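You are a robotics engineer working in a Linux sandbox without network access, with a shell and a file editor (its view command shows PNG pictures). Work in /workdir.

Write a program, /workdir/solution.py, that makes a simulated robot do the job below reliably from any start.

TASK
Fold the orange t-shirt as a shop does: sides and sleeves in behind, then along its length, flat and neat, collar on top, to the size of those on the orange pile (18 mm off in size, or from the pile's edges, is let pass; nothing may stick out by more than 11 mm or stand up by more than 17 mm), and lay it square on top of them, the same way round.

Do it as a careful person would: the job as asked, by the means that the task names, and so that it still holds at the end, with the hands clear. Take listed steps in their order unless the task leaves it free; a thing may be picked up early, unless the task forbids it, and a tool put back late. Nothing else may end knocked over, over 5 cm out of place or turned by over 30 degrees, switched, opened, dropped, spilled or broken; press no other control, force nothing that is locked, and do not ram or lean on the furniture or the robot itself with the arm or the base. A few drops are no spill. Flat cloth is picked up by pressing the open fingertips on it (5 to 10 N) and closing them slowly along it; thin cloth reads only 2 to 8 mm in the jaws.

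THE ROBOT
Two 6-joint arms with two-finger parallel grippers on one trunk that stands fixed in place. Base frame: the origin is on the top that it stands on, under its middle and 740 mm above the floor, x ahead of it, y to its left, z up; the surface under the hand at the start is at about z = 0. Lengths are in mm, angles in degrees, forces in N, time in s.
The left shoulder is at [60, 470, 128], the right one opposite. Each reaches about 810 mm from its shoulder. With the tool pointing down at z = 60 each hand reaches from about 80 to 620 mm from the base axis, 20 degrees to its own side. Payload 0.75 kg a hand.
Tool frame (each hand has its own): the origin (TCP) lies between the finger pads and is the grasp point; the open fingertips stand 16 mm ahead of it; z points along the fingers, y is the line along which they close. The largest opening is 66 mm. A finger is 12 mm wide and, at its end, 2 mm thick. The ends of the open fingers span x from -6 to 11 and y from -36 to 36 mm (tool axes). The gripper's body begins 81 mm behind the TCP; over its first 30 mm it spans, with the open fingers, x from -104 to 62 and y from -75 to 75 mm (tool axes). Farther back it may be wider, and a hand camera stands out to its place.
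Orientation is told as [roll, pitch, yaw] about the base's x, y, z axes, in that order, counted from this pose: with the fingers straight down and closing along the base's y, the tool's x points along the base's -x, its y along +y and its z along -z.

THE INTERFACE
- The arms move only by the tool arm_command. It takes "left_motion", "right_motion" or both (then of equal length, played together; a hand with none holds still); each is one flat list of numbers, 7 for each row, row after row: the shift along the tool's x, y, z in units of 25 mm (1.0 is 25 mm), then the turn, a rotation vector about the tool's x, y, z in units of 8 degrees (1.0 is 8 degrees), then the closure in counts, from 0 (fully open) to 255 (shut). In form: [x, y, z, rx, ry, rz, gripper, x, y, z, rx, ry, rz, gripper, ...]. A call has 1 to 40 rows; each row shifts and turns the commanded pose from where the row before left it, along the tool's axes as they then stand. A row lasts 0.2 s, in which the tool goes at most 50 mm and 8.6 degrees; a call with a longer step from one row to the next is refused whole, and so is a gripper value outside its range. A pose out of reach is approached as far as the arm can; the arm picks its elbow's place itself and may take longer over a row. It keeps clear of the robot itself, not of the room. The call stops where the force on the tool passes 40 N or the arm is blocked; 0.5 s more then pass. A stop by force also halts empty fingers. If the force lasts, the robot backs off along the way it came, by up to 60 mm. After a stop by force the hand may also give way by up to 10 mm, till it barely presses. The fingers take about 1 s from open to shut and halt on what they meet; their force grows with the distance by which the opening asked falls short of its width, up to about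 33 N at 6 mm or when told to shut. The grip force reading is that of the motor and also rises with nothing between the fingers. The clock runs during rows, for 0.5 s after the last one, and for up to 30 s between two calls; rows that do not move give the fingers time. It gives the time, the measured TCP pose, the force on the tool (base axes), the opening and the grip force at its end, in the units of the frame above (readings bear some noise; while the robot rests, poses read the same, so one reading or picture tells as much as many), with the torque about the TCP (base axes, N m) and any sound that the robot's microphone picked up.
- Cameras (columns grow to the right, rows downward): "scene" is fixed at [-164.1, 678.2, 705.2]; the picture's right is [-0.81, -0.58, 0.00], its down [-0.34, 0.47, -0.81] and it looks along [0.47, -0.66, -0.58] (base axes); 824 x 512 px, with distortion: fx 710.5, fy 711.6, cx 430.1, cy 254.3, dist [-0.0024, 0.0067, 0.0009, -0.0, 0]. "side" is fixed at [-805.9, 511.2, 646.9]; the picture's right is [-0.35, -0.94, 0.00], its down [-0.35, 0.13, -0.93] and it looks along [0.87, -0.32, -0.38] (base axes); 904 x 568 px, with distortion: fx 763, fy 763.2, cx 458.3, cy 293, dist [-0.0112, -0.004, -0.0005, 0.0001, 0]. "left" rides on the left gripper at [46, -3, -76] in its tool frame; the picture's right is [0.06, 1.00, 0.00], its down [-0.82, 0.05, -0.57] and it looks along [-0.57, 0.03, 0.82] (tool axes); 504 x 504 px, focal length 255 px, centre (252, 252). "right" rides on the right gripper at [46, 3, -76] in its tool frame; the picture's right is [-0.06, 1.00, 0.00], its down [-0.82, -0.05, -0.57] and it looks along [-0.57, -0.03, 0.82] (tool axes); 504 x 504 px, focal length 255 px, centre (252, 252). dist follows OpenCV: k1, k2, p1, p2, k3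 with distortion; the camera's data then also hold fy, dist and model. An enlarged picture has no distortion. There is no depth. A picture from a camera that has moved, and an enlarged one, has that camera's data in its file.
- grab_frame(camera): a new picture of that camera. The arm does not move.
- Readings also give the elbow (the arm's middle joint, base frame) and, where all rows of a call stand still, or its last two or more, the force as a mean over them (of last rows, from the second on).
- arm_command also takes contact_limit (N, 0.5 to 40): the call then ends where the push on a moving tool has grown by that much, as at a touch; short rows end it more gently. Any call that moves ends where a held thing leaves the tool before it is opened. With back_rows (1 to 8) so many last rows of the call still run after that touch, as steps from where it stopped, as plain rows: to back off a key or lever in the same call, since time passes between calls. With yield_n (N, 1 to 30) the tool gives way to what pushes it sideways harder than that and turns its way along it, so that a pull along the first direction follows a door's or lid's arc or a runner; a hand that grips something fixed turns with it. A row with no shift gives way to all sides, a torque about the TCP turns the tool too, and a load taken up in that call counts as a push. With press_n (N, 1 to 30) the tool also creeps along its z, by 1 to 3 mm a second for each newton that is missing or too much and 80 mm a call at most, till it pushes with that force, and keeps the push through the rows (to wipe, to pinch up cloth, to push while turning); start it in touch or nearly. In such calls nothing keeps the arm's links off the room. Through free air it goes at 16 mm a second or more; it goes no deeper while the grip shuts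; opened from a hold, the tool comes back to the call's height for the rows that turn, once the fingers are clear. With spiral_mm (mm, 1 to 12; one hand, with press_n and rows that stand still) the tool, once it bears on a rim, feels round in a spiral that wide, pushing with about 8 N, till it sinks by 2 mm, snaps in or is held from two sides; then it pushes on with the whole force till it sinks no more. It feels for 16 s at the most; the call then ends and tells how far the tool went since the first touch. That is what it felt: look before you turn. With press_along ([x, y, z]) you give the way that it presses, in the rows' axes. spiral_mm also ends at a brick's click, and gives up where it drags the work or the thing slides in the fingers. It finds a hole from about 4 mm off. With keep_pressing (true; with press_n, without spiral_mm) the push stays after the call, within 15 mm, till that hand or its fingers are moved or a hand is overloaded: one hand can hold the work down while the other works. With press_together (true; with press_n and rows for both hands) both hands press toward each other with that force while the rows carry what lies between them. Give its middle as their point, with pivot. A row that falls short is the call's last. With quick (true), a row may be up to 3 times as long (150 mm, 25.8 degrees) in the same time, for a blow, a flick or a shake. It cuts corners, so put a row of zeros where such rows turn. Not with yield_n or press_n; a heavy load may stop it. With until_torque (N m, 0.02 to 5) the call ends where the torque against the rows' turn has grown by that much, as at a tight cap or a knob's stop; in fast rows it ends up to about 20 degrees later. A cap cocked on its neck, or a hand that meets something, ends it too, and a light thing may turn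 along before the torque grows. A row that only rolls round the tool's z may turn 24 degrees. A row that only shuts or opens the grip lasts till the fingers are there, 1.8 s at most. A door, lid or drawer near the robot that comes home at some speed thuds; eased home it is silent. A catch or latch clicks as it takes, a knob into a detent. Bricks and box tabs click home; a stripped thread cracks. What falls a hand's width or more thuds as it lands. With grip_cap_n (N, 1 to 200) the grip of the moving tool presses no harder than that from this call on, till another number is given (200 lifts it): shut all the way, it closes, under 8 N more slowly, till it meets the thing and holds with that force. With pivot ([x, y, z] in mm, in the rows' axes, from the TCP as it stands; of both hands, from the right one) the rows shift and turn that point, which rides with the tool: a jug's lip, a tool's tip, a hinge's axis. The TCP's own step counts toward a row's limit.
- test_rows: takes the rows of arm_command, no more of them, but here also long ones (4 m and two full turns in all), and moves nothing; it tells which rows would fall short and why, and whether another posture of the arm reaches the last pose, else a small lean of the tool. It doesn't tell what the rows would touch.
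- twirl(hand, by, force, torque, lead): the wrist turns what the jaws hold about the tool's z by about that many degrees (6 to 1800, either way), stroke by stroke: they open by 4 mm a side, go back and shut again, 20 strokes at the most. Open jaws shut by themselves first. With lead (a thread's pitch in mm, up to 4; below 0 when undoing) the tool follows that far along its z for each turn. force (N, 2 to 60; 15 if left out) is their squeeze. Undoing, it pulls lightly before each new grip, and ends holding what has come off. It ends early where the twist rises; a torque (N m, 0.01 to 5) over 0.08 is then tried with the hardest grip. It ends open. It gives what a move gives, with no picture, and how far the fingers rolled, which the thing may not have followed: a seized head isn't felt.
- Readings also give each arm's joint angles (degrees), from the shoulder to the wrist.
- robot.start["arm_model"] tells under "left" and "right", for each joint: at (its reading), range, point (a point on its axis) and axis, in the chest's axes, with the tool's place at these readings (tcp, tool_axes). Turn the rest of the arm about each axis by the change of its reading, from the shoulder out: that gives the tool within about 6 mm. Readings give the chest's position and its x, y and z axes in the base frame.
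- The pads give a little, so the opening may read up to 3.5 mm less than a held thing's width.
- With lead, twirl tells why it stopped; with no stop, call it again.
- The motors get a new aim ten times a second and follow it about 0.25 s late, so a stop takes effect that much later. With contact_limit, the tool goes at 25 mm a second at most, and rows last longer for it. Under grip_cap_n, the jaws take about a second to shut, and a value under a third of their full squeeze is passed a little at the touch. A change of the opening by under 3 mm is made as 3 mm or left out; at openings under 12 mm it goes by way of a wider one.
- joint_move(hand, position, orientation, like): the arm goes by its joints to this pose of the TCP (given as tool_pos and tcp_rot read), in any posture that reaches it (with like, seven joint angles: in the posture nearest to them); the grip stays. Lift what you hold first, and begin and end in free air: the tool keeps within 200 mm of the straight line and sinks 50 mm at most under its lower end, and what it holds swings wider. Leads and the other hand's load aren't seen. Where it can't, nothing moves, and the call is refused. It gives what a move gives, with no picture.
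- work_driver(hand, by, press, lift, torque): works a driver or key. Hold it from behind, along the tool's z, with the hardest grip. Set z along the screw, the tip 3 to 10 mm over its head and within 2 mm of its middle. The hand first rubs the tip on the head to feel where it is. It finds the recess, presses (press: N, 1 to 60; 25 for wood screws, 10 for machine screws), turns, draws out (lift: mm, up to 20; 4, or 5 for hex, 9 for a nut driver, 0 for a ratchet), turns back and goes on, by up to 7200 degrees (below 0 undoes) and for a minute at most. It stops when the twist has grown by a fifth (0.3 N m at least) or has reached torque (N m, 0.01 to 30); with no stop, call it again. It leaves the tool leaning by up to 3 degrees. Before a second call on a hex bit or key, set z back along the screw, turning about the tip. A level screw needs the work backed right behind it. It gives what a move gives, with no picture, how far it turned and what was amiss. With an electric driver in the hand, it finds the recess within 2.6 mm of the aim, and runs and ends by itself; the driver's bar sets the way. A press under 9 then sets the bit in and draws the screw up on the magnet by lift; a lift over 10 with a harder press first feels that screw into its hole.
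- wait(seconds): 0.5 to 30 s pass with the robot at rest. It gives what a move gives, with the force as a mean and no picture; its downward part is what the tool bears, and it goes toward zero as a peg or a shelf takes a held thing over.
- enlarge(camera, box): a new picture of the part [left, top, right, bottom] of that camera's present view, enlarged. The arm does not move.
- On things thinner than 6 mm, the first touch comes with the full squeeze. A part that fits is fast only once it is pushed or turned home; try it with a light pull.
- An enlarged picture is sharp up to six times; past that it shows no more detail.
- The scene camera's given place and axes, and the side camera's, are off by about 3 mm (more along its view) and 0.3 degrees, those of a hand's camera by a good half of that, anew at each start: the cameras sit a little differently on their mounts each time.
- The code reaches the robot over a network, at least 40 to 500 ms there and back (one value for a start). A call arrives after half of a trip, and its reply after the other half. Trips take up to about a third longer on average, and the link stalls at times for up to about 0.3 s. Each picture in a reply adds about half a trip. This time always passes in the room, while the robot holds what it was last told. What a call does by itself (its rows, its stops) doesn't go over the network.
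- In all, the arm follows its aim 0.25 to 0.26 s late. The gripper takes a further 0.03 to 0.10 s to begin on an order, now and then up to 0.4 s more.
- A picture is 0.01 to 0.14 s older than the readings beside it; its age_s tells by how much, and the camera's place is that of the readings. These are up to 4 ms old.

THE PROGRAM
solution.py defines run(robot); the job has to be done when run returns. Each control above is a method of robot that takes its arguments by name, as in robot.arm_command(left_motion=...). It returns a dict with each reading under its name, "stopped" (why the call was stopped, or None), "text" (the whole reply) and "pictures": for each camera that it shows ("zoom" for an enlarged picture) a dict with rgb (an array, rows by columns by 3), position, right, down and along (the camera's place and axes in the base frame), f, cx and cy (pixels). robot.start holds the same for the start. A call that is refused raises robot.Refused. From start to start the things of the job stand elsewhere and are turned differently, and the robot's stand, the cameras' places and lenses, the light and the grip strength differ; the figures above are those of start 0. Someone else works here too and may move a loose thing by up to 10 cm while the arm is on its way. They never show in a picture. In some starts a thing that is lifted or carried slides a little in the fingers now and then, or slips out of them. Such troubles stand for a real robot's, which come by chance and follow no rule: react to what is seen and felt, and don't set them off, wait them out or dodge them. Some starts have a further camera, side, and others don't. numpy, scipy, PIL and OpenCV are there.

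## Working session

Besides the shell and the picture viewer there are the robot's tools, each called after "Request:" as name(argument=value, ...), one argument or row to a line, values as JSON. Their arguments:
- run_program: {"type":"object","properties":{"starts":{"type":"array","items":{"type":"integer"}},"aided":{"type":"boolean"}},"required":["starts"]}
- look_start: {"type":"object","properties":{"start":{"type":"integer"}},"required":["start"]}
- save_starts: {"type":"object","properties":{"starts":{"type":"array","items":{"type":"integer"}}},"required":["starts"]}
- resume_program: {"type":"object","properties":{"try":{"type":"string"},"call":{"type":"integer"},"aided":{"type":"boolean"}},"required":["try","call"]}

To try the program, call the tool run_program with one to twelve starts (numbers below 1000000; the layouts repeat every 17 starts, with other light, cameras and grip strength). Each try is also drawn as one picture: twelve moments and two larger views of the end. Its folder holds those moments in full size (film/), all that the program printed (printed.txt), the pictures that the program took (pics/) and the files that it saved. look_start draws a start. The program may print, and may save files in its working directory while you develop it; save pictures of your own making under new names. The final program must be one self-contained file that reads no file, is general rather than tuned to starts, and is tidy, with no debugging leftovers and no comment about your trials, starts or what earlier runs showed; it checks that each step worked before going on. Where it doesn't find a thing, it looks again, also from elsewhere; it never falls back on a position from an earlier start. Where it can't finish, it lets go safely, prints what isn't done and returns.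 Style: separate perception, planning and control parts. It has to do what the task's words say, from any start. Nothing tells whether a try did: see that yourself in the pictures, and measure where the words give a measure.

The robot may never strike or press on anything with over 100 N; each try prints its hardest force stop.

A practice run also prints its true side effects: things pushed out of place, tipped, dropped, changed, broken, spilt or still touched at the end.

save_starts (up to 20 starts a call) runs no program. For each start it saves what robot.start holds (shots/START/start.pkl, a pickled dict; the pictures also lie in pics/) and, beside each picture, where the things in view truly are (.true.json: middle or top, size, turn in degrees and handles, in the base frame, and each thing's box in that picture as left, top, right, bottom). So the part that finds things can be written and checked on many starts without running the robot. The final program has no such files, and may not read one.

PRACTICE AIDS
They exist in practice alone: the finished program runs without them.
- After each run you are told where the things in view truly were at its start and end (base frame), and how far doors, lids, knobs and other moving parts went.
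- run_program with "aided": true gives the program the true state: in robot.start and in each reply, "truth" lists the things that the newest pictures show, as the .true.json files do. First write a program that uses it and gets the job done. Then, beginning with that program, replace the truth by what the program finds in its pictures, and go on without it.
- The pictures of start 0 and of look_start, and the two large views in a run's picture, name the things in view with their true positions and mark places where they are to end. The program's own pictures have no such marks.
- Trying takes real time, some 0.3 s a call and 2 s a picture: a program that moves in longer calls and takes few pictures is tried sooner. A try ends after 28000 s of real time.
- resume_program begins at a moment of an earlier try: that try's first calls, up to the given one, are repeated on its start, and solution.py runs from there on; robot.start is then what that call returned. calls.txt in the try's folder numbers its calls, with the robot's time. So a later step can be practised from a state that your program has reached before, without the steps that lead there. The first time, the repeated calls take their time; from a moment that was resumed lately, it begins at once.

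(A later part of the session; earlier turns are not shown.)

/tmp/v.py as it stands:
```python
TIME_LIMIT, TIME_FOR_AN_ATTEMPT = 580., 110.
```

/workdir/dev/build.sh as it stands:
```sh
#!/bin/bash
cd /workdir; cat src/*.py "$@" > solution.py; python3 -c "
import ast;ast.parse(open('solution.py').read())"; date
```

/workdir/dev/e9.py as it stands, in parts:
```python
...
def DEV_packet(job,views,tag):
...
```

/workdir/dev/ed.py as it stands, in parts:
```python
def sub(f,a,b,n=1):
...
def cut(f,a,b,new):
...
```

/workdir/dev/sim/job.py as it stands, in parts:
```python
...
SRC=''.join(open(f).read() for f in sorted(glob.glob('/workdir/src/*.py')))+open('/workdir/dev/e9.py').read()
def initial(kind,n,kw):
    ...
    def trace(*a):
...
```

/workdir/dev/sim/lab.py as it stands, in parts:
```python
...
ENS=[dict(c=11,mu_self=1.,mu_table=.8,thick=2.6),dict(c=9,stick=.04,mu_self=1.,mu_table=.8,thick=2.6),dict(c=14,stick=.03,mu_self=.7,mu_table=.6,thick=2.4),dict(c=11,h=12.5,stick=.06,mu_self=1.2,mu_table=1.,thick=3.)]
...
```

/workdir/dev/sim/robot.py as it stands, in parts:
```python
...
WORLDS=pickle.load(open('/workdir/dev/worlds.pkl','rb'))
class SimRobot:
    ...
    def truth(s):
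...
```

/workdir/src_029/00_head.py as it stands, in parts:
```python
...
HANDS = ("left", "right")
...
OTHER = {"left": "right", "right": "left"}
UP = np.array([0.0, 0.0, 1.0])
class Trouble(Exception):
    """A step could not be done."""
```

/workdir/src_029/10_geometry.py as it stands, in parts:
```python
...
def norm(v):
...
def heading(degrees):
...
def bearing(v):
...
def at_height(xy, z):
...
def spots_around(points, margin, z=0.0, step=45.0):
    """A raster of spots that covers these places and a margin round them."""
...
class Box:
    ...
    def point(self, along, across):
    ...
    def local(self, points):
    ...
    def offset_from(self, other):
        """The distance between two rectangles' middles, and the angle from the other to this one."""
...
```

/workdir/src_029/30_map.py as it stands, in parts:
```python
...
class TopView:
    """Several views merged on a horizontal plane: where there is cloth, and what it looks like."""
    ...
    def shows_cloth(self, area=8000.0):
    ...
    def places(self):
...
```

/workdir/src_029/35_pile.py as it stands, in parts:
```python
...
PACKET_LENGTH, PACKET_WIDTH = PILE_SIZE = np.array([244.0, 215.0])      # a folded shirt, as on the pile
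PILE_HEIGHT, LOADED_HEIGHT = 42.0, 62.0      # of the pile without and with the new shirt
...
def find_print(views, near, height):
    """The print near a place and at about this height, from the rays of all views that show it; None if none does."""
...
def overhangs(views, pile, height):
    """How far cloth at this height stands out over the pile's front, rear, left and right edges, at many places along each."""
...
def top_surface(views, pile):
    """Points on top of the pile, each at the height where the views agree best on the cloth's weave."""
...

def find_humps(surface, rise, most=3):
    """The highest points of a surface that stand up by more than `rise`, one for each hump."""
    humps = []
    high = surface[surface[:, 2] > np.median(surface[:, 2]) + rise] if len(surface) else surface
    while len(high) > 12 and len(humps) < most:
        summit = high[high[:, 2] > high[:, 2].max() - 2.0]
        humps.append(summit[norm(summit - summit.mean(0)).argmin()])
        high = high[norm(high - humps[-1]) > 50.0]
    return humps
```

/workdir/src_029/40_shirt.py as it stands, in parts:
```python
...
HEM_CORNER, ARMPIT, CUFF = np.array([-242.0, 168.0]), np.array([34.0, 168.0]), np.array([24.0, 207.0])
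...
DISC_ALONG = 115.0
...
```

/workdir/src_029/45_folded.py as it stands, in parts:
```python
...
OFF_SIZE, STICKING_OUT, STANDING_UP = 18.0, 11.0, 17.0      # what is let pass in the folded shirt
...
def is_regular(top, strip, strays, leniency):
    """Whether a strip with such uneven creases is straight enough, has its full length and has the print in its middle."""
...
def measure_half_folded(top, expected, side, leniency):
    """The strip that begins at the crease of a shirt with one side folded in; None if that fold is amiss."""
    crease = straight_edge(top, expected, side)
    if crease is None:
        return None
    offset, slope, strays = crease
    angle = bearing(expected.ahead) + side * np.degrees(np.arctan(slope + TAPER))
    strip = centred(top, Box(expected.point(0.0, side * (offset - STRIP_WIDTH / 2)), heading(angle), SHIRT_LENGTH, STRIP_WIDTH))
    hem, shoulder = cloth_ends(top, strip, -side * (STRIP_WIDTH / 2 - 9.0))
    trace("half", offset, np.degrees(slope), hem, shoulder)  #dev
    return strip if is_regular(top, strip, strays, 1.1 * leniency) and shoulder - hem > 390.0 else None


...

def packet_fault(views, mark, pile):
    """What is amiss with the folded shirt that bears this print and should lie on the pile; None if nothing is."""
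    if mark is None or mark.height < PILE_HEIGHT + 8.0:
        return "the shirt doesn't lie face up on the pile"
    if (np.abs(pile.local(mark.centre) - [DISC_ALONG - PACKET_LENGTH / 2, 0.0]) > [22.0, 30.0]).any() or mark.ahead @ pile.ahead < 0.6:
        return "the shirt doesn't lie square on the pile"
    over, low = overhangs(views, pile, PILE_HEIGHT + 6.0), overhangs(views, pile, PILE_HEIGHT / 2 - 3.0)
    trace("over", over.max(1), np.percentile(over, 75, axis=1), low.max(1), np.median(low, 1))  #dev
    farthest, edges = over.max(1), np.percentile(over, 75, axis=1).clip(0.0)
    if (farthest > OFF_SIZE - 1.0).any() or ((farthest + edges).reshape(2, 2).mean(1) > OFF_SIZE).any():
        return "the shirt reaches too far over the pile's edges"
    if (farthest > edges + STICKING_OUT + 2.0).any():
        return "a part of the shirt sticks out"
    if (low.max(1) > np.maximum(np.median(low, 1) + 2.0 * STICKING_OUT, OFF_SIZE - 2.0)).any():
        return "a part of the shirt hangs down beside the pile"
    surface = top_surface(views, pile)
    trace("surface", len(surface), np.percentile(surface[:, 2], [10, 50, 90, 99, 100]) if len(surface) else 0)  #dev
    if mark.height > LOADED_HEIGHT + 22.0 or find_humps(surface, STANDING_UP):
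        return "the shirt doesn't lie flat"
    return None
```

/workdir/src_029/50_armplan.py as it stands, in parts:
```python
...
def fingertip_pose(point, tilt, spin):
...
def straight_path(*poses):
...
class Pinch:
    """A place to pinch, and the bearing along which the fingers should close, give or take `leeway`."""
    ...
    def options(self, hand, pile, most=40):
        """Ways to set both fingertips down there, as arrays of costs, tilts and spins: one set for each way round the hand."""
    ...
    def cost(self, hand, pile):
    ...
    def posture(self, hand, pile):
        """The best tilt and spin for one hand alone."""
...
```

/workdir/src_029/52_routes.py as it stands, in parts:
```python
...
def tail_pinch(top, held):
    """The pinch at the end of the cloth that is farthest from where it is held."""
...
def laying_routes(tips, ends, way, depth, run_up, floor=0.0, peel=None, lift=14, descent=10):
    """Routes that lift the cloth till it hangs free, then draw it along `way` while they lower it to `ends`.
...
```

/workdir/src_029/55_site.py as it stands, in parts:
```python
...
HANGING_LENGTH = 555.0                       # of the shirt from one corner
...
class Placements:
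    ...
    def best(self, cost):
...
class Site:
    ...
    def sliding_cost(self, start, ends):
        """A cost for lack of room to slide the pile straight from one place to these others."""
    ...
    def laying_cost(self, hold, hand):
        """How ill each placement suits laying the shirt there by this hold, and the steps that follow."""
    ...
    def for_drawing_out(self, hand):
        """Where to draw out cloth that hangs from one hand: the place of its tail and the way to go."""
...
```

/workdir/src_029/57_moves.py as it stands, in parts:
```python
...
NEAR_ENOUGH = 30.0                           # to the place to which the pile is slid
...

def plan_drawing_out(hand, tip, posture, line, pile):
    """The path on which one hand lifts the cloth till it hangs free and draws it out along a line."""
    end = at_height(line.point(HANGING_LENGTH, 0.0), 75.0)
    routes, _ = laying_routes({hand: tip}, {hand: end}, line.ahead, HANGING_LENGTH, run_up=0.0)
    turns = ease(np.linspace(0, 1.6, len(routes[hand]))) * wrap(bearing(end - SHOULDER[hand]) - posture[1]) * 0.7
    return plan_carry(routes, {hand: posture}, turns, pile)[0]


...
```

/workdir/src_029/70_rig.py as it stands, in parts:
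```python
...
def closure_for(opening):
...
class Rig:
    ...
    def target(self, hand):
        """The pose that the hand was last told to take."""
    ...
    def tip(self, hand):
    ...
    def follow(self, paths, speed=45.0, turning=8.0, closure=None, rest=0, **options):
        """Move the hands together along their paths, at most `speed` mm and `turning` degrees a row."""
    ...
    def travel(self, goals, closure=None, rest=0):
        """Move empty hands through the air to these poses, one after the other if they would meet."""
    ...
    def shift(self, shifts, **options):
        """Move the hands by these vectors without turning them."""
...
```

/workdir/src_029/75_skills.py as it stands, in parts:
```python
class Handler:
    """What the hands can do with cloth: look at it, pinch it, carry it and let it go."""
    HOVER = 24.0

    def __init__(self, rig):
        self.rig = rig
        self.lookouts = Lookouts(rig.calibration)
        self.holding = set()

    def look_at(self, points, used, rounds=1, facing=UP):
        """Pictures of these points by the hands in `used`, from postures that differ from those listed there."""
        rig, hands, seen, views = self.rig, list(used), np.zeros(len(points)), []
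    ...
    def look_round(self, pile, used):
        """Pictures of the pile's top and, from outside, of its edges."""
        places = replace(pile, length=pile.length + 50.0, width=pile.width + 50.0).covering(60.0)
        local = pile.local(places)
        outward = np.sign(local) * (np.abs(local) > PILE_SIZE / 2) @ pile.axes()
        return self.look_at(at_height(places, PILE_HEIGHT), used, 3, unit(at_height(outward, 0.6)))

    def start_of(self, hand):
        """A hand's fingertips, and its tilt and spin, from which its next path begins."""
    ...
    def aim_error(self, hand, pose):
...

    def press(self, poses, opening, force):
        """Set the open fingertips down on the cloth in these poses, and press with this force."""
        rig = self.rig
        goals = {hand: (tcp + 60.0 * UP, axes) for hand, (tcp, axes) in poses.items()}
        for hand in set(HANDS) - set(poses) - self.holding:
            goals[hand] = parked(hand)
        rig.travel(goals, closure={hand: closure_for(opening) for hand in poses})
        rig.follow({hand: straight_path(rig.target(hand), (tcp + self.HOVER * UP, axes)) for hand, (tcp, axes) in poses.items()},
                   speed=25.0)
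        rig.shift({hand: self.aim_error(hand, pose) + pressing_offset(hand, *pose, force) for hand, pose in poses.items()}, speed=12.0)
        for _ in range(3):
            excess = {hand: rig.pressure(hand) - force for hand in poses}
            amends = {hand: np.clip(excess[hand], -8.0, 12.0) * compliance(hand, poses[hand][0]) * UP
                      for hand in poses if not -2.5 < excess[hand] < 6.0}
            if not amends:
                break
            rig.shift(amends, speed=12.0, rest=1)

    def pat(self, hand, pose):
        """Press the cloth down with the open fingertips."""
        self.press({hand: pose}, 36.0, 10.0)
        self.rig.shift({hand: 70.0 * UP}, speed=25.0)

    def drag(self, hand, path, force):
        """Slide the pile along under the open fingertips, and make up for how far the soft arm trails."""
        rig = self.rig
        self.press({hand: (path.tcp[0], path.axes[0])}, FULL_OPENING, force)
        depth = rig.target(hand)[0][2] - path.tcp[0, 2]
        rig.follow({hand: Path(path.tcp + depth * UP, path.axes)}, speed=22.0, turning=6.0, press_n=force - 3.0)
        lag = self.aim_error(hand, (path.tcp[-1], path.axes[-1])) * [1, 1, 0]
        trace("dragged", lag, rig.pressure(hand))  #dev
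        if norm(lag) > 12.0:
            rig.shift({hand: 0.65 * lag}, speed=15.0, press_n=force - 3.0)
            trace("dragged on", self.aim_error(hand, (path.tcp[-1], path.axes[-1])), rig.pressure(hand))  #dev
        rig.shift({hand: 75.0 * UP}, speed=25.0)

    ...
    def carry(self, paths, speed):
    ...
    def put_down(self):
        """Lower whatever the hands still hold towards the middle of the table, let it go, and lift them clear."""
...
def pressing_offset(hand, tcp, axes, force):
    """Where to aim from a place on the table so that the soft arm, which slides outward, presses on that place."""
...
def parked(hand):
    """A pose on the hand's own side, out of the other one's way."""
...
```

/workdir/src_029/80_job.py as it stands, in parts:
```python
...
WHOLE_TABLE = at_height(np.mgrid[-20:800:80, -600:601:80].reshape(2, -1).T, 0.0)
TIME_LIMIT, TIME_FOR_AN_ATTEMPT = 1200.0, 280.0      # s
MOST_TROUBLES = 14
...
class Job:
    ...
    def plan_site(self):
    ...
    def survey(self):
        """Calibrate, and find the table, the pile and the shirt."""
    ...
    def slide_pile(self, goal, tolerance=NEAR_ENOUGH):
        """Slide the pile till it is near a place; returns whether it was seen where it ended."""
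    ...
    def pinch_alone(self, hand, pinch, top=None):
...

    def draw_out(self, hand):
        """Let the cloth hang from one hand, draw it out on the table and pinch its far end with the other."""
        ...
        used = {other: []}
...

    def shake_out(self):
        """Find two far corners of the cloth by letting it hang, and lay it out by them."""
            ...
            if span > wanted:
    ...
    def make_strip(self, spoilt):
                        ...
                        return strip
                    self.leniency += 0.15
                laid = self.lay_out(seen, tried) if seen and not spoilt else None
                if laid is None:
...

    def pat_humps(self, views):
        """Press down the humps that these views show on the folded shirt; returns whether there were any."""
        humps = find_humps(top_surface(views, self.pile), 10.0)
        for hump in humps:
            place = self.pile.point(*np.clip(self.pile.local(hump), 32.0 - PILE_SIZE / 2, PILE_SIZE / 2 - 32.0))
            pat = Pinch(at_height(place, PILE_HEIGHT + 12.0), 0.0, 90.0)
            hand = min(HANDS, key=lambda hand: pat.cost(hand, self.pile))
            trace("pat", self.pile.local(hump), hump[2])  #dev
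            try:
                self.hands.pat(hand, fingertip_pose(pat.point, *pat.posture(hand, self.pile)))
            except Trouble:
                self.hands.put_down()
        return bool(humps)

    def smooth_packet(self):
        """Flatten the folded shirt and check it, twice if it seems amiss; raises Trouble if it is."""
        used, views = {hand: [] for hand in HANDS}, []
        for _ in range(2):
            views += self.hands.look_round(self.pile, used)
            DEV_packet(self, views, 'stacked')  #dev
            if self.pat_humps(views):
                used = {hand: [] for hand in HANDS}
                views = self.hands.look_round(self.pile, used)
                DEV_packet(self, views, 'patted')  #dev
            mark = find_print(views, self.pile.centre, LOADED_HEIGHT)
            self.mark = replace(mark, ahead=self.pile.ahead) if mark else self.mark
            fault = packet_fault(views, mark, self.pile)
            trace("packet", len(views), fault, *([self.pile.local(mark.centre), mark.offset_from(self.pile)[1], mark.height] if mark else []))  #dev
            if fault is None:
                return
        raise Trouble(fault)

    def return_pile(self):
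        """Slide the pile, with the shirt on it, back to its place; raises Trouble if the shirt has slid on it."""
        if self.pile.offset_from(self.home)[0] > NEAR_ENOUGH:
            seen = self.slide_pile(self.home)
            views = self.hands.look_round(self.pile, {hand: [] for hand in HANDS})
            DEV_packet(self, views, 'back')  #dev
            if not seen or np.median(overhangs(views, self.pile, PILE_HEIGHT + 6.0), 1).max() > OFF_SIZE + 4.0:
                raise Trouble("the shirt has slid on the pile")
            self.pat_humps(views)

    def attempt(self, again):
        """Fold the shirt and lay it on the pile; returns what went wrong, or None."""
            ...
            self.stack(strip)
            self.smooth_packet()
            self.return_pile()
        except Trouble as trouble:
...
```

```bash
cd /workdir; cat > /tmp/edit.py <<'E'
exec(open('dev/ed.py').read())
# humps
cut('src/35_pile.py','def find_humps',None,'') if False else None
s=open('src/35_pile.py').read(); i=s.index('def find_humps')
s=s[:i]+'''def top_level(surface):
    return np.median(surface[:, 2]) if len(surface) else LOADED_HEIGHT


def find_humps(surface, level, most=3):
    """The humps of a surface that stand above a level, the highest first: for each its summit, and the bearing along which it runs."""
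    humps, high = [], surface[surface[:, 2] > level]
    while len(high) > 12 and len(humps) < most:
        top = high[high[:, 2] > high[:, 2].max() - 2.0]
        summit = top[norm(top - top.mean(0)).argmin()]
        near = norm(high - summit) < 45.0
        humps.append((summit, bearing(np.linalg.svd((high[near] - summit)[:, :2], full_matrices=False)[2][0])))
        high = high[~near]
    return humps
'''
open('src/35_pile.py','w').write(s)

f='src/45_folded.py'
sub(f,'''    return strip if is_regular(top, strip, strays, 1.1 * leniency) and shoulder - hem > 390.0 else None''',
'''    spread = shoulder - hem > 390.0 and hem < HEM_CORNER[0] + 18.0 * leniency
    return strip if spread and is_regular(top, strip, strays, 1.1 * leniency) else None''')
s=open(f).read(); i=s.index('def packet_fault')
s=s[:i]+'''def shape_fault(views, pile, slack):
    """What is amiss with the size or the flatness of the folded shirt on the pile; None if nothing is."""
    if (overhangs(views, pile, PILE_HEIGHT + 6.0).max(1).reshape(2, 2).sum(1) > OFF_SIZE + slack).any():
        return "the folded shirt is too large"
    surface = top_surface(views, pile)
    trace("surface", len(surface), np.percentile(surface[:, 2], [10, 50, 90, 99, 100]) if len(surface) else 0)  #dev
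    if top_level(surface) > LOADED_HEIGHT + 22.0 or find_humps(surface, top_level(surface) + STANDING_UP):
        return "the shirt doesn't lie flat"
    return None


def packet_fault(views, mark, pile):
    """What is amiss with the folded shirt that bears this print and should lie on the pile; None if nothing is."""
    if mark is None or mark.height < PILE_HEIGHT + 8.0:
        return "the shirt doesn't lie face up on the pile"
    if (np.abs(pile.local(mark.centre) - [DISC_ALONG - PACKET_LENGTH / 2, 0.0]) > [22.0, 30.0]).any() or mark.ahead @ pile.ahead < 0.6:
        return "the shirt doesn't lie square on the pile"
    over, low = overhangs(views, pile, PILE_HEIGHT + 6.0), overhangs(views, pile, PILE_HEIGHT / 2 - 3.0)
    trace("over", over.max(1), np.percentile(over, 75, axis=1), low.max(1), np.median(low, 1))  #dev
    if over.max() > OFF_SIZE - 1.0:
        return "the shirt reaches too far over the pile's edges"
    if (over.max(1) > np.percentile(over, 75, axis=1).clip(0.0) + STICKING_OUT + 2.0).any():
        return "a part of the shirt sticks out"
    if (low.max(1) > np.maximum(np.median(low, 1) + 2.0 * STICKING_OUT, OFF_SIZE - 2.0)).any():
        return "a part of the shirt hangs down beside the pile"
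    return shape_fault(views, pile, 0.0)
'''
open(f,'w').write(s)

f='src/57_moves.py'
sub(f,'def plan_drawing_out(hand, tip, posture, line, pile):','def plan_drawing_out(hand, tip, posture, line, length, pile):')
sub(f,'''line.point(HANGING_LENGTH, 0.0), 75.0)
    routes, _ = laying_routes({hand: tip}, {hand: end}, line.ahead, HANGING_LENGTH, run_up=0.0)''','''line.point(length, 0.0), 75.0)
    routes, _ = laying_routes({hand: tip}, {hand: end}, line.ahead, length, run_up=0.0)''')
sub(f,'lifts the cloth till it hangs free and draws it out along a line.','lifts cloth of this length till it hangs free, and draws it out along a line.')

f='src/75_skills.py'
sub(f,'''    HOVER = 24.0
''','')
cut(f,'    def press(self','        for _ in range(3):\n            excess','''    def press(self, poses, opening, force, hover=24.0, aiming=1.0):
        """Set the open fingertips down on the cloth in these poses, and press with this force.

        On the way down from `hover`, the hands make up for the share `aiming` of how far they are off to the side.
        """
        rig = self.rig
        goals = {hand: (tcp + (hover + 36.0) * UP, axes) for hand, (tcp, axes) in poses.items()}
        for hand in set(HANDS) - set(poses) - self.holding:
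            goals[hand] = parked(hand)
        rig.travel(goals, closure={hand: closure_for(opening) for hand in poses})
        rig.follow({hand: straight_path(rig.target(hand), (tcp + hover * UP, axes)) for hand, (tcp, axes) in poses.items()}, speed=25.0)
        rig.shift({hand: self.aim_error(hand, pose) * [aiming, aiming, 1.0] + pressing_offset(hand, *pose, force)
                   for hand, pose in poses.items()}, speed=12.0)
''')
sub(f,'self.press({hand: pose}, 36.0, 10.0)','self.press({hand: pose}, 30.0, 11.0, hover=46.0, aiming=0.0)')
sub(f,'FULL_OPENING, force)','FULL_OPENING, force, hover=46.0, aiming=0.0)')

f='src/80_job.py'
cut(f,'    def draw_out(self','    def shake_out','''    def find_tail(self, hand, line):
        """A top view of the cloth that a hand has drawn out along a line, and a pinch at its far end; None if there is none to reach."""
        used = {OTHER[hand]: []}
        for margin in (90.0, 200.0):
            views = self.hands.look_at(spots_around(line.point(np.arange(0, 200, 40.0), 0.0), margin), used)
            top = TopView(views, pile=self.pile)
            trace("tail", len(views)); truth()  #dev
            pinch = tail_pinch(top, self.rig.tip(hand)) if top.shows_cloth(2000.0) else None
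            if pinch and pinch.options(OTHER[hand], self.pile):
                return pinch, top
        return None

    def draw_out(self, hand):
        """Let the cloth hang from one hand, draw it out on the table and pinch its far end with the other; returns how far that is."""
        line, other = self.site.for_drawing_out(hand), OTHER[hand]
        for length in (HANGING_LENGTH, 0.6 * HANGING_LENGTH):
            self.hands.carry(plan_drawing_out(hand, *self.hands.start_of(hand), line, length, self.pile), 48.0)
            tail = self.find_tail(hand, line)
            if tail:
                self.pinch_alone(other, *tail)
                return norm(self.rig.tip("left") - self.rig.tip("right"))
            self.rig.travel({other: parked(other)})
        raise Trouble("the cloth's end isn't seen")

''')
cut(f,'    def pat_humps','    def attempt','''    def pat_humps(self, views):
        """Press down the humps that these views show on the folded shirt; returns whether there were any."""
        surface = top_surface(views, self.pile)
        humps = find_humps(surface, min(top_level(surface), LOADED_HEIGHT + 7.0) + 9.0)
        for summit, running in humps:
            place = self.pile.point(*np.clip(self.pile.local(summit), 26.0 - PILE_SIZE / 2, PILE_SIZE / 2 - 26.0))
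            pat = Pinch(at_height(place, PILE_HEIGHT + 12.0), running, 90.0)
            hand = min(HANDS, key=lambda hand: pat.cost(hand, self.pile))
            trace("pat", self.pile.local(summit), summit[2])  #dev
            try:
                self.hands.pat(hand, fingertip_pose(pat.point, *pat.posture(hand, self.pile)))
            except Trouble:
                self.hands.put_down()
        return bool(humps)

    def smooth_packet(self, rounds):
        """Pat the folded shirt flat, in so many rounds at the most; returns pictures of it as it then lies."""
        views = self.hands.look_round(self.pile)
        DEV_packet(self, views, 'stacked')  #dev
        for _ in range(rounds):
            if not self.pat_humps(views):
                break
            views = self.hands.look_round(self.pile)
            DEV_packet(self, views, 'patted')  #dev
        return views

    def check_stacking(self):
        """Smooth the shirt that has been laid on the pile and check it, twice if it seems amiss; raises Trouble if it is."""
        for _ in range(2):
            views = self.smooth_packet(1)
            mark = find_print(views, self.pile.centre, LOADED_HEIGHT)
            self.mark = replace(mark, ahead=self.pile.ahead) if mark else self.mark
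            fault = packet_fault(views, mark, self.pile)
            trace("packet", len(views), fault, *([self.pile.local(mark.centre), mark.offset_from(self.pile)[1], mark.height] if mark else []))  #dev
            if fault is None:
                return
        raise Trouble(fault)

    def return_pile(self):
        """Slide the pile, with the shirt on it, back to its place, and smooth the shirt; raises Trouble if that has spoilt it."""
        if self.pile.offset_from(self.home)[0] > NEAR_ENOUGH and not self.slide_pile(self.home):
            raise Trouble("the shirt isn't seen on the pile")
        for rounds in (2, 1):
            views = self.smooth_packet(rounds)
            slid = np.median(overhangs(views, self.pile, PILE_HEIGHT + 6.0), 1).max() > OFF_SIZE + 4.0
            fault = "the shirt has slid on the pile" if slid else shape_fault(views, self.pile, 4.0)
            if fault is None:
                return
        raise Trouble(fault)

''')
sub(f,'            self.smooth_packet()\n','            self.check_stacking()\n')
E
python3 /tmp/edit.py; cat dev/ed.py; grep -n "look_round" src/*; grep -n "HOVER" src/*; sed -n 259,293p src/50_armplan.py
```

```text
def sub(f,a,b,n=1):
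    s=open(f).read(); assert a in s,(f,a[:60]); open(f,'w').write(s.replace(a,b) if n==0 else s.replace(a,b,n))
def cut(f,a,b,new):
    s=open(f).read(); i=s.index(a); j=len(s) if b is None else s.index(b,i); open(f,'w').write(s[:i]+new+s[j:])
src/75_skills.py:25:    def look_round(self, pile, used):
src/80_job.py:350:        views = self.hands.look_round(self.pile)
src/80_job.py:355:            views = self.hands.look_round(self.pile)
class Lookouts:
    """A stock of arm postures from which a hand's camera looks down on the table."""

    def __init__(self, calibration):
        self.stock = {}
        random = np.random.default_rng(0)
        for hand in HANDS:
            joints = random.uniform([-72, -28, 38, -60, 25, -160], [72, 55, 140, 60, 118, 160], (120000, 6))
            _, wrist, tcp, axes = arm_points(hand, joints)
            keep = ((tcp[:, 0] > 120) & (tcp[:, 0] < 520) & (tcp[:, 2] > 170) & (axes[:, 2, 2] < -0.4)
                    & (SIDE[hand] * tcp[:, 1] > 120) & (SIDE[hand] * tcp[:, 1] < 460) & (SIDE[hand] * wrist[:, 1] > 120)
                    & (wrist_reach(joints) > 140))
            joints, tcp, axes = joints[keep][:7000], tcp[keep][:7000], axes[keep][:7000]
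            keep = clearance(tcp, axes) > 40
            self.stock[hand] = (joints[keep],) + calibration.camera_on_tool(hand, tcp[keep], axes[keep])

    def quality(self, hand, points, facing):
        """How well each posture sees each point: 0 is not at all, 1 is from the direction in which it faces."""
        _, position, axes = self.stock[hand]
        sight = points - position[:, None]
        local = sight @ axes
        pixels = np.clip(local[..., :2] / np.maximum(local[..., 2:], 1.0) * 255.0 + 252.0, 0, 503).astype(int)
        window = cv2.erode(HAND_WINDOW, np.ones((13, 13), np.uint8))
        distance = norm(sight)
        return window[pixels[..., 1], pixels[..., 0]] * (0.5 - 0.5 * dot(sight, facing) / distance) * (1 - distance / 5000)

    def choose(self, hand, points, facing, seen, now, avoid):
        """The posture that adds most to what is `seen` of the points, and what is seen with it."""
        joints, quality = self.stock[hand][0], self.quality(hand, points, facing)
        gain = np.maximum(quality, seen).mean(1) + 0.15 * quality.mean(1) - 1.5e-4 * np.abs(joints - now).max(1)
        for other in avoid:
            gain -= 0.3 * np.exp(-(norm((joints - other) * [1.5, 1.5, 1, 1.5, 1, 0.5]) / 50.0) ** 2)
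        best = gain.argmax()
        return joints[best], np.maximum(quality[best], seen)
```

```bash
cd /workdir; cat > /tmp/edit2.py <<'E'
exec(open('dev/ed.py').read())
f='src/75_skills.py'
sub(f,'def look_round(self, pile, used):','def look_round(self, pile, looks):')
sub(f,'PILE_HEIGHT), used, 3, unit','PILE_HEIGHT), {hand: [] for hand in HANDS}, looks, unit')
f='src/80_job.py'
sub(f,'self.hands.look_round(self.pile)','self.hands.look_round(self.pile, looks)',0)
sub(f,'def smooth_packet(self, rounds):','def smooth_packet(self, rounds, looks):')
sub(f,'''        for _ in range(2):
            views = self.smooth_packet(1)''','''        for looks in (3, 5):
            views = self.smooth_packet(1, looks)''')
sub(f,'''        for rounds in (2, 1):
            views = self.smooth_packet(rounds)''','''        for rounds, looks in ((2, 3), (1, 5)):
            views = self.smooth_packet(rounds, looks)''')
sub(f,'''                    self.leniency += 0.15
''','''                    print("Spreading the shirt anew, since a side fold came out amiss.")
                    self.leniency += 0.15
''')
sub(f,'1200.0, 280.0','1050.0, 250.0')
E
python3 /tmp/edit2.py; cat src/20_camera.py | sed -n 1,110p; ls runs/029_start128 runs/029_start128/pics | head -30; head -c 700 runs/029_start128/pics/$(ls runs/029_start128/pics | grep json | sed -n 9p); echo; head -c 900 runs/029_start128/calls.txt; cat dev/st.py
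```

```text
# =============================================================================
# Perception: cameras
# =============================================================================

class Grid:
    """A top-down raster of the table: rows run along -x and columns along -y."""

    def __init__(self, low, high, step):
        self.step = float(step)
        self.corner = np.array(high, float)
        self.shape = tuple(np.ceil((self.corner - low) / step).astype(int) + 1)

    def to_table(self, pixels):
        return self.corner - np.asarray(pixels, float)[..., ::-1] * self.step

    def to_pixels(self, points):
        return ((self.corner - np.asarray(points)[..., :2]) / self.step)[..., ::-1]

    def points(self):
        rows, columns = np.indices(self.shape)
        return self.to_table(np.stack([columns, rows], -1))

    def fill(self, polygon):
        mask = np.zeros(self.shape, np.uint8)
        cv2.fillPoly(mask, [np.round(self.to_pixels(polygon) * 16).astype(np.int32)], 1, shift=4)
        return mask > 0

    def sample(self, image, points):
        column, row = np.moveaxis(self.to_pixels(points), -1, 0)
        return ndimage.map_coordinates(image.astype(np.float32), [row, column], order=1, mode="nearest")

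    def disc(self, radius):
        size = 2 * int(round(radius / self.step)) + 1
        return cv2.getStructuringElement(cv2.MORPH_ELLIPSE, (size, size))

    def morph(self, mask, operation, radius):
        return cv2.morphologyEx(mask.astype(np.uint8), operation, self.disc(radius)) > 0


def is_orange(rgb):
    red, green, blue = np.moveaxis(cv2.GaussianBlur(rgb, (0, 0), 0.6).astype(np.float32), -1, 0)
    return (red > 1.42 * green) & (red > 2.0 * blue) & (red - blue > 24)


def is_dark(rgb):
    return (cv2.GaussianBlur(rgb, (0, 0), 0.8).max(-1) < 62) & ~is_orange(rgb)


class Calibration:
    """Corrections for the arms' joint readings and for each camera's mount."""
    JOINT_SPREAD = np.array([1.0, 0.6, 0.6, 2.5, 2.0, 2.5])
    HAND_MOUNT_SPREAD = np.array([1.5, 1.5, 1.5, 0.15, 0.15, 0.15])
    FIXED_MOUNT_SPREAD = np.array([3.0, 3.0, 3.0, 0.3, 0.3, 0.3])

    def __init__(self, start):
        self.cameras = list(HANDS) + [name for name in start["pictures"] if name not in HANDS]
        self.spread = np.array([self.JOINT_SPREAD] * 2 + [self.HAND_MOUNT_SPREAD] * 2
                               + [self.FIXED_MOUNT_SPREAD] * (len(self.cameras) - 2))
        self.values = np.zeros_like(self.spread)
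        self.mounts = {}
        for hand in HANDS:
            tcp, axes = read_pose(start, hand)
            position, camera = told_pose(start["pictures"][hand])
            self.mounts[hand] = axes.T @ (position - tcp), axes.T @ camera

    def joint_offsets(self, hand):
        return self.values[HANDS.index(hand)]

    def camera_on_tool(self, hand, tcp, axes):
        shift, mount = self.mounts[hand]
        return tcp + axes @ shift, axes @ mount

    def camera_pose(self, name, position, axes):
        """The true place and axes of a camera, from those that it tells."""
        if name in HANDS:
            shift, mount = self.mounts[name]
            tool = axes @ mount.T
            joints = inverse(name, position - tool @ shift, tool)
            position, axes = self.camera_on_tool(name, *forward(name, joints + self.joint_offsets(name)))
        error = self.values[2 + self.cameras.index(name)]
        return position + axes @ error[:3], axes @ from_rotvec(error[3:])


def read_pose(reading, hand):
    rotation = Rotation.from_euler("xyz", reading[hand + "_tcp_rot"], degrees=True).as_matrix()
    return np.array(reading[hand + "_tool_pos"], float), rotation @ TOOL_DOWN


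def told_pose(picture):
    axes = np.column_stack([picture["right"], picture["down"], picture["along"]])
    return np.array(picture["position"], float), Rotation.from_matrix(axes).as_matrix()


class View:
    """One picture, with the camera that took it."""

    def __init__(self, name, picture, calibration):
        self.name = name
        self.rgb = np.ascontiguousarray(picture["rgb"], np.uint8)
        self.focal = np.array([picture["f"], picture.get("fy", picture["f"])], float)
        self.middle = np.array([picture["cx"], picture["cy"]], float) - 0.5
        self.whole = self.rgb.shape[:2] == (504, 504) and self.focal[0] < 300
        self.told = told_pose(picture)
        if "dist" in picture:
            matrix = np.array([[self.focal[0], 0, self.middle[0]], [0, self.focal[1], self.middle[1]], [0, 0, 1]])
            self.rgb = cv2.undistort(self.rgb, matrix, np.array(picture["dist"], float))
        self.recalibrate(calibration)

    def recalibrate(self, calibration):
runs/029_start128:
calls.txt
film
film.png
log.pkl
pics
printed.txt
solution.py
trace.txt

runs/029_start128/pics:
000_left.json
000_left.png
000_right.json
000_right.png
000_scene.json
000_scene.png
000_side.json
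000_side.png
003_left.json
003_left.png
004_right.json
004_right.png
006_left.json
006_left.png
007_right.json
007_right.png
009_left.json
009_left.png
010_right.json
{"position": [179.7, 192.3, 532.0], "right": [-0.9271, -0.2689, -0.2609], "down": [-0.1987, 0.9432, -0.2663], "along": [0.3177, -0.1951, -0.9279], "f": 254.7, "cx": 252.0, "cy": 252.0, "age_s": 0.044}
1 5.6 s arm_command
2 5.7 s grab_frame
3 5.8 s grab_frame
4 8.0 s arm_command
5 8.1 s grab_frame
6 8.2 s grab_frame
7 10.4 s arm_command
8 10.4 s grab_frame
9 10.5 s grab_frame
10 15.8 s arm_command
11 15.9 s grab_frame
12 16.0 s grab_frame
13 17.7 s arm_command
14 17.8 s grab_frame
15 17.9 s grab_frame
16 20.0 s arm_command
17 20.1 s grab_frame
18 20.2 s grab_frame
19 27.7 s arm_command
20 28.8 s arm_command
21 30.2 s arm_command
22 31.2 s arm_command
23 33.6 s arm_command
24 40.6 s arm_command
25 42.8 s arm_command
26 42.8 s grab_frame
27 45.2 s arm_command
28 46.3 s arm_command
29 47.9 s arm_command
30 50.1 s arm_command
31 52.1 s arm_command
32 53.5 s arm_command
33 55.0 s arm_command
34 62.0 s arm_command
35 64.2 s arm_command
36 64.3 s grab_frame
37 67.2 s arm_command
38 68.4 s arm_command
39 69.7 s arm_command
40 76.9 s arm_command
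41 84.0 s arm_command
42 86.0 s arm_command
43 87# cached inspections of unaided e9 logs
exec(open('/workdir/dev/env.py').read()); import multiprocessing as mp
def inspections(run):
    L,X=loadlog(run); c=Calibration(L[0][2])
    if 'cal' in X: c.values=X['cal']
    views=[]; out=[]; n=0; t=0
    for name,k,o in L[1:]:
        if name!='note':
            n+=1; t=o.get('time_s',t)
            if name in('grab_frame','enlarge'): views.append(View(k['camera'],list(o['pictures'].values())[0],c))
        elif o.startswith(('inspect','looked')):
            w=re.sub(r'[\[\],]',' ',o).split(); m=int(w[2]); pile=Box(np.array([float(w[3]),float(w[4])]),heading(float(w[5])),*PILE_SIZE)
            out.append(dict(run=run,call=n,t=t,kind=w[0],tag=w[1],views=views[-m:],pile=pile))
    return out
def states(run):
    f=f'/tmp/st_{run}.pkl'
    if not os.path.exists(f):
        out=[]
        for i in inspections(run):
            if i['kind']=='inspect':
                i['top']=TopView(i['views'],z={'first':6.,'strip':9.}.get(i['tag'],3.),pile=i['pile']); i['top'].detail=None; i['views']=None
            out.append(i)
        pickle.dump(out,open(f,'wb'))
    return pickle.load(open(f,'rb'))
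def runs_of(*pats): return [r.split('/')[-1] for p in pats for r in sorted(glob.glob('/workdir/runs/'+p),key=lambda r:int(r.split('start')[1]))]
def picture(s,px=255,span=680,marks=(),centre=None):
    top=s['top']; P=top.grid.points()[top.mask]; c=(P.min(0)+P.max(0))/2 if centre is None else np.array(centre,float); g=Grid(c-span/2,c+span/2,span/(px-1))
    im=cv2.remap(cv2.GaussianBlur(top.rgb,(0,0),0.5),top.grid.to_pixels(g.points()).astype('f4'),None,1)[:px,:px]; im=np.clip(im*(215/np.percentile(top.rgb[top.mask][:,0],70)),0,255).astype('u1')
    pt=lambda p:tuple(g.to_pixels(np.array(p,float)[:2]).round().astype(int).tolist())
    for m,col in marks:
        if np.ndim(m)==1: cv2.circle(im,pt(m),4,col,1)
        else: cv2.polylines(im,[np.array([pt(p) for p in m],np.int32)],True,col,1)
    return label(im,f"{s['run'].split('start')[1]} c{s['call']} t{s['t']:.0f} {s['tag']}")
```

```bash
cd /workdir; echo "" > /tmp/v.py; dev/build.sh dev/e9.py /tmp/v.py; sed -n 1,200p dev/sim/job.py | cut -c1-200 | head -60
```

```text
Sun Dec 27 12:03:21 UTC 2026
# usage: job.py state layouts...   closed loop on the surrogate
exec(open('/workdir/dev/sim/robot.py').read()); exec(open('/workdir/dev/sim/lab.py').read().split('\n',1)[1]); import traceback
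SRC=''.join(open(f).read() for f in sorted(glob.glob('/workdir/src/*.py')))+open('/workdir/dev/e9.py').read()
def initial(kind,n,kw):
    table,pc,pa,heap=WORLDS[n%17]; rng=np.random.default_rng(n); c=Cloth(**kw); heap=np.array(heap,float).reshape(-1,3).mean(0)
    if kind=='heap':
        c.place(shirt_frame(heap[:2],rng.uniform(0,360)),rng.random()<.5); p=c.X[rng.integers(c.inner)]*[1,1,0]
        c.pinch({'left':(p,down(0))}); c.move({'left':[p,at_height(heap,560.),at_height(heap+rng.normal(0,40,3),250.),at_height(heap+rng.normal(0,30,3),70.)]},450); c.release()
    return c
def go(job):
    kind,n,var=job; out=[]; ims=[]; G={}; exec(compile(SRC,'sol','exec'),G); G['calibrate']=lambda *a:1.0; t0=time.time()
    c=initial(kind,n,ENS[var.get('cloth',n%4)]); G['TIME_LIMIT']=var.get('time',1200.)
    if kind!='heap':
        table,pc,pa,heap=WORLDS[n%17]; B=G['Box'](np.array(pc,float),heading(pa) if np.ndim(pa)==0 else np.array(pa),244.,215.); site=G['Site'](table,B,B,G['Reach']())
        c.place(site.placements.best(site.laying_cost(G['BY_HEM'],HANDS[n%2]))[0],kind=='up')
    r=SimRobot(n%17,c,slop=1.5,seed=n); r.extra={}; r.warn=lambda *a:(out.append('! '+fmt(*a)) if not out[-1].startswith('! '+a[0]) else 0)
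    def trace(*a):
        out.append(fmt(round(r.t),*a)); open(f'/tmp/job{n}.txt','w').write('\n'.join(out))
        if time.time()-t0>var.get('real',150): raise RuntimeError('slow')
        if a[0] in('inspect','packet'):
            X=c.X; mid=(X.min(0)+X.max(0))[:2]/2; final=a[0]=='packet'
            ims.append(label(ortho(c,c.pile.centre if final else mid,340 if final else 680,170,bearing(c.pile.ahead) if final else 0),fmt(n,round(r.t),a[0] if final else a[1])))
            if final: out.append('RESULT '+fmt(box_of(c,c.pile),c.X[:,2].max()-41))
    G['trace']=trace; G['truth']=lambda:0; out.append('')
    try: j=G['Job'](r); out.append('END left '+str(j.run()))
    except G['Trouble'] as t: out.append('GAVE UP '+str(t))
    except Exception: out.append('ERROR '+traceback.format_exc()[-700:])
    out.append('END '+fmt(r.t,'pile',*c.pile.offset_from(r.home),box_of(c,c.pile),'real',time.time()-t0)); open(f'/tmp/job{n}.txt','w').write('\n'.join(out)); pickle.dump(ims,open(f'/tmp/job{n}.pkl','
    print(n,*[o for o in out if o.startswith(('!','RES','GAVE','ERR','END')) or 'trouble' in o.split()[1:2]],sep=' | ',flush=True); return ims
if __name__=='__main__':
    var=eval(os.environ.get('VAR','{}')); R=pmap(go,[(sys.argv[1],int(n),var) for n in sys.argv[2:]]); show(sum(R,[]),9)
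```

```bash
cd /workdir; export OMP_NUM_THREADS=1; (VAR="dict(real=170)" timeout 240 python3 dev/sim/job.py up 2 | cut -c1-900 &  VAR="dict(real=170)" timeout 240 python3 dev/sim/job.py heap 5 | cut -c1-900; wait); pkill -f sim/job; tail -n 32 /tmp/job2.txt | cut -c1-170; echo; grep -c . /tmp/job5.txt; grep -E "tail|span|trouble" /tmp/job5.txt | head
```

```text
Trying again, since the right hand holds no cloth.
Trying again, since the right hand holds no cloth.
Trying again, since the right hand holds no cloth.
Trying again, since the right hand holds no cloth.
2 | 64 trouble the right hand holds no cloth | 91 trouble the right hand holds no cloth | 117 trouble the right hand holds no cloth | 144 trouble the right hand holds no cloth | ERROR Traceback (most recent call last):
  File "/workdir/dev/sim/job.py", line 25, in go
    try: j=G['Job'](r); out.append('END left '+str(j.run()))
                                                   ~~~~~^^
  File "sol", line 2611, in run
  File "sol", line 2596, in attempt
  File "sol", line 2514, in make_strip
  File "sol", line 2425, in shake_out
  File "sol", line 2409, in draw_out
  File "sol", line 2373, in pinch_alone
  File "sol", line 2141, in pinch
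  File "/workdir/dev/sim/job.py", line 19, in trace
    if time.time()-t0>var.get('real',150): raise RuntimeError('slow')
                                           ^^^^^^^^^^^^^^^^^^^^^^^^^^
RuntimeError: slow
 | END 300 pile 0 0 [394,436,611,702] real 174
191 shake 483 [194,304] 165
208 inspect shake 4 [141,-209] 26
208 seen  hem 245  
208 options []
218 pinched left [3,-2,-2] 10 [-3,-2] 10
228 tail 1
231 tail 1
242 tail 1
252 pinched right [1,3,-2] 5 [-6,18] 16
252 span 223
266 tail 1
273 pinched left [1,-3,-2] 10 [-3,-7] 13
273 span 406
290 tail 1
300 pinched right [1,3,-2] 0 [-7,29] 15
ERROR Traceback (most recent call last):
  File "/workdir/dev/sim/job.py", line 25, in go
    try: j=G['Job'](r); out.append('END left '+str(j.run()))
                                                   ~~~~~^^
  File "sol", line 2611, in run
  File "sol", line 2596, in attempt
  File "sol", line 2514, in make_strip
  File "sol", line 2425, in shake_out
  File "sol", line 2409, in draw_out
  File "sol", line 2373, in pinch_alone
  File "sol", line 2141, in pinch
  File "/workdir/dev/sim/job.py", line 19, in trace
    if time.time()-t0>var.get('real',150): raise RuntimeError('slow')
                                           ^^^^^^^^^^^^^^^^^^^^^^^^^^
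RuntimeError: slow

END 300 pile 0 0 [394,436,611,702] real 174

8
```

```bash
cd /workdir; head -n 22 /tmp/job2.txt | cut -c1-170; echo; cat /tmp/job5.txt | cut -c1-170; grep -n "def " dev/sim/robot.py; grep -n -i "pile" dev/sim/robot.py | cut -c1-260
```

```text
24 calib 100
24 pile [141,-209] 26 [-5,-2] 40
24 park [141,-209]
24 flat [-4,-2] 0 0
24 seen collar hem 333 up flat
24 first options [(373, -1, 'l', False), (487, -1, 'l', True), (307, -1, 'r', False), (516, -1, 'r', True)]
24 options [(999, True, 'l'), (999, True, 'r'), (192, True, 'l'), (999, True, 'r'), (111, False, 'l'), (999, False, 'r'), (999, False, 'l'), (151, False, 'r')]
24 lay plan 60 20 30
24 lay sleeve left [[449,345,0],[448,-122,0]] [306,272] 30 True 0 1
35 pinched left [3,-1,-2] 3 [0,4] 10 right [2,2,-2] 3 [0,0] 2
42 placed left [278,530,12] [0,0,0] [-8,0] -3 right [516,119,12] [0,0,0] [27,35] -3
52 inspect sleeve 4 [141,-209] 26
52 seen  hem 332 up 
52 options [(171, True, 'l'), (999, True, 'r'), (191, True, 'l'), (999, True, 'r'), (89, False, 'l'), (999, False, 'r'), (999, False, 'l'), (129, False, 'r')]
52 lay plan 60 33 0
52 lay sleeve left [[259,509,0],[485,117,0]] [306,272] 30 True 0 0
64 pinched left [3,0,-2] 5 [-5,6] 6 right [2,2,-7] 0 [12,43] -3
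64 trouble the right hand holds no cloth
79 inspect sleeve 4 [141,-209] 26
79 seen  hem 330 up 
79 options [(171, True, 'l'), (999, True, 'r'), (191, True, 'l'), (999, True, 'r'), (101, False, 'l'), (999, False, 'r'), (999, False, 'l'), (141, False, 'r')]


22 calib 100
22 pile [273,269] -168 [-6,-1] 40
22 park [415,465]
22 drag plan 0 [142,196]
33 dragged [0,0,0] 9
44 pileat [407,449] -168 40 4
44 seen   None  
44 options []
5:    def __init__(s,layout,cloth,offsets=None,start=None,slop=0.,seed=0):
12:    def warn(s,*a):
16:    def truth(s):
20:    def reading(s,stopped=None):
26:    def wait(s,seconds): s.t+=seconds; return s.reading()
27:    def arm_command(s,**k):
72:    def push(s,tip,A,gap):
80:    def move_pile(s,new):
84:    def picture(s,cam):
89:        def project(P): L=(P-pos)@A; return np.column_stack([L[:,:2]/np.maximum(L[:,2:],1)*f+mid,np.where(L[:,2]>8,1/np.maximum(L[:,2],1),-1)])
95:    def grab_frame(s,camera): s.t+=0.5; return dict(pictures={camera:s.picture(camera)},truth=s.truth(),text='taken',stopped=None)
7:        s.c.pile=Box(np.array(pc,float),heading(pa) if np.ndim(pa)==0 else np.array(pa,float),244.,215.); s.home=copy.deepcopy(s.c.pile)
11:        s.start['pictures']={k:s.picture(k) for k in s.start['pictures']}; s.start['truth']=s.truth(); s.pile_way=[]
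19:                dict(name='folded orange t-shirt',centre=np.r_[s.c.pile.centre,31].round().tolist(),yaw=round(float(bearing(s.c.pile.ahead))-90))]
49:                    floor=2.+abs(A[2,1])*s.gap[h]/2; inpile=depth_inside(c.pile.corners(),tip)
50:                    if tip[2]>30 and inpile>0 or s.up[h]>0 and inpile>0 and tip[2]+s.up[h]>30: floor+=41
54:                    s.move_pile(replace(c.pile,centre=c.pile.centre+0.93*(P.tcp[i]-P.tcp[i-1])[:2]))
76:                p=(tip+w*A[:,1]*(gap/2+1))[:2]; loc=c.pile.local(p); d=np.array([125.,110.5])-abs(loc); a=d.argmin()
78:                    n=-np.sign(loc[a])*c.pile.axes()[a]; r=p-c.pile.centre; m=left_of(r)@n/86.**2; lam=min(d[a],1.5)/(1+m*m*86**2); old=c.pile
79:                    s.move_pile(Box(old.centre+lam*n,heading(bearing(old.ahead)+np.degrees(lam*m)),244.,215.))
80:    def move_pile(s,new):
81:        c=s.c; old=c.pile; c.pile=new; on=(c.x[:,2]>39)&(depth_inside(old.corners(25),c.X)>0)&(c.w>0); c.x[on,:2]=c.pile.point(*old.local(c.X[on]).T)
83:        if norm(new.local([0,0]).clip([-122,-107],[122,107])-new.local([0,0]))<44: s.warn('pile at post')
```

```bash
cd /workdir; grep -H -E "^# (pile|park) " runs/029_start*/trace.txt | sed 's/runs.029_start//; s/.trace.txt:#//' | cut -c1-60 | paste - - ; export OMP_NUM_THREADS=1; (VAR="dict(real=150)" timeout 170 python3 dev/sim/job.py up 9 | cut -c1-900 &  VAR="dict(real=150)" timeout 170 python3 dev/sim/job.py up 5 | cut -c1-900; wait); pkill -f sim/job; tail -n 25 /tmp/job9.txt | cut -c1-170; echo; tail -n 25 /tmp/job5.txt | cut -c1-170
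```

```text
119 pile [122.3, -215.5] -25.1 [-9.8, 6.3] 36.1	119 park [445.0, -405.0]
120 pile [518.4, 237.8] 146.8 [-11.0, 6.8] 33.1	120 park [400.0, 540.0]
121 pile [146.5, -215.1] 23.7 [-11.0, 12.5] 35.3	121 park [460.0, -465.0]
123 pile [415.6, 349.8] 120.2 [-10.0, 8.0] 37.3	123 park [400.0, 540.0]
125 pile [503.0, 396.3] 154.0 [-11.0, 6.5] 32.3	125 park [503.0, 396.3]
127 pile [221.2, 269.5] -169.4 [-10.5, 6.5] 35.4	127 park [490.0, 435.0]
128 pile [320.1, -437.8] 20.9 [-10.9, 7.5] 38.1	128 park [320.1, -437.8]
129 pile [322.2, 433.1] 168.1 [-10.5, 6.5] 33.8	129 park [322.2, 433.1]
130 pile [304.1, 240.0] 160.3 [-9.5, 8.0] 35.0	130 park [340.0, 510.0]
131 pile [337.4, 430.8] 140.9 [-9.0, 7.0] 34.1	131 park [337.4, 430.8]
134 pile [304.6, -408.9] 18.6 [-10.5, 7.5] 33.8	134 park [304.6, -408.9]
135 pile [494.1, 365.4] 140.8 [-12.0, 9.0] 37.2	135 park [400.0, 540.0]
5 | RESULT [-126,115,-107,101] 34 | END left [] | END 296 pile 9 0 [-126,115,-107,101] real 65
9 | RESULT [-113,113,-101,101] 43 | END left [] | END 296 pile 16 0 [-113,113,-101,101] real 72
121 pinched left [3,-2,-2] 5 [-11,-15] 2 right [2,3,-2] 5 [9,12] 0
128 placed left [183,-214,64] [0,0,0] [-20,-60] -3 right [231,-328,64] [0,0,0] [-15,45] -3
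145 looked stacked 6 [290,-239] 23
145 pat [-60,-83] 72
156 pat [32,26] 72
178 looked patted 6 [290,-239] 23
178 over [-11,-4,-5,-3] [-12,-4,-6,-4] [0,-1,-1,1] [-1,-2,-2,0]
178 surface 9015 [50,62,70,75,80]
178 packet 6 None [-1,7] -1 64
RESULT [-113,113,-101,101] 43
178 drag plan 0 [32,-197]
191 dragged [0,0,0] -3
201 pileat [324,-419] 23 64 4
211 looked stacked 6 [324,-419] 23
211 pat [-94,-67] 75
222 pat [-106,48] 74
232 pat [12,46] 72
252 looked patted 6 [324,-419] 23
252 pat [-108,36] 75
263 pat [-88,-63] 74
273 pat [12,46] 72
294 looked patted 6 [324,-419] 23
294 surface 9456 [51,62,69,74,76]
END left []
END 296 pile 16 0 [-113,113,-101,101] real 72

117 lay plan 40 23 -12
117 stack [[320,-79,0],[272,31,0]] [299,-23] -156 [283,268] -168
125 pinched right [2,3,-2] 5 [-8,17] 13 left [2,-3,-2] 5 [6,-14] 12
133 placed right [384,226,64] [0,0,0] [12,60] -3 left [358,348,64] [0,0,0] [7,-45] -3
148 looked stacked 6 [283,268] -168
148 pat [16,25] 75
160 pat [-74,-81] 69
170 pat [-28,34] 69
192 looked patted 6 [283,268] -168
192 over [-5,2,-6,0] [-5,0,-8,-2] [0,1,1,4] [0,-1,0,3]
192 surface 9118 [50,57,68,72,74]
192 packet 6 None [-5,-7] -6 63
RESULT [-126,115,-107,101] 34
204 looked stacked 6 [283,268] -168
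204 pat [18,26] 74
215 pat [-74,-77] 69
225 pat [56,2] 69
247 looked patted 6 [283,268] -168
247 pat [20,24] 74
260 pat [-76,-77] 69
269 pat [-26,32] 69
292 looked patted 6 [283,268] -168
292 surface 9112 [50,57,68,72,74]
END left []
END 296 pile 9 0 [-126,115,-107,101] real 65
```

```bash
cd /workdir; export OMP_NUM_THREADS=1; cat > /tmp/pk.py <<'E'
__name__='x'
exec(open('/workdir/dev/sim/job.py').read())
n=2; G={}; exec(compile(SRC,'sol','exec'),G); G['calibrate']=lambda *a:1.0; G['trace']=lambda *a:0; G['truth']=lambda:0
c=initial('up',n,ENS[2]); table,pc,pa,heap=WORLDS[n%17]; B=G['Box'](np.array(pc,float),heading(pa) if np.ndim(pa)==0 else np.array(pa),244.,215.); site=G['Site'](table,B,B,G['Reach']())
c.place(site.placements.best(site.laying_cost(G['BY_HEM'],HANDS[n%2]))[0],True)
r=SimRobot(n%17,c,slop=1.5,seed=n); r.extra={}; r.warn=lambda *a:0
j=G['Job'](r); j.survey(); j.plan_site(); s=j.site; print(np.round(j.table).tolist(), np.round(table).tolist()); P=j.top.places(); print(P.min(0),P.max(0))
for g in ([460.,-465.],[400.,-400.],[300.,-330.]):
    g=np.array(g); sh=g-j.pile.centre; sw=np.abs(j.pile.local(P-np.linspace(0,sh,5)[:,None]))-G['PILE_SIZE']/2
    print(g,s.sliding_cost(j.pile.centre,g[None]),sw.max(-1).min(-1))
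E
timeout 100 python3 /tmp/pk.py
```

```text
[[610.0, 658.0], [-152.0, 664.0], [-200.0, 646.0], [-230.0, -458.0], [-206.0, -524.0], [-176.0, -554.0], [-152.0, -560.0], [610.0, 190.0], [622.0, 640.0]] [[616.0, 670.0], [-212.0, 670.0], [-236.0, -452.0], [-218.0, -554.0], [148.0, -614.0], [604.0, -614.0], [628.0, 652.0]]
[  98. -142.] [578. 320.]
[ 460. -465.] [10299.7] [ 18.8  65.9  73.3  97.4 189.8]
[ 400. -400.] [6301.8] [ 18.8  46.   66.   64.1 105.1]
[ 300. -330.] [2437.9] [18.8 34.3 63.9 73.1 70.7]
```

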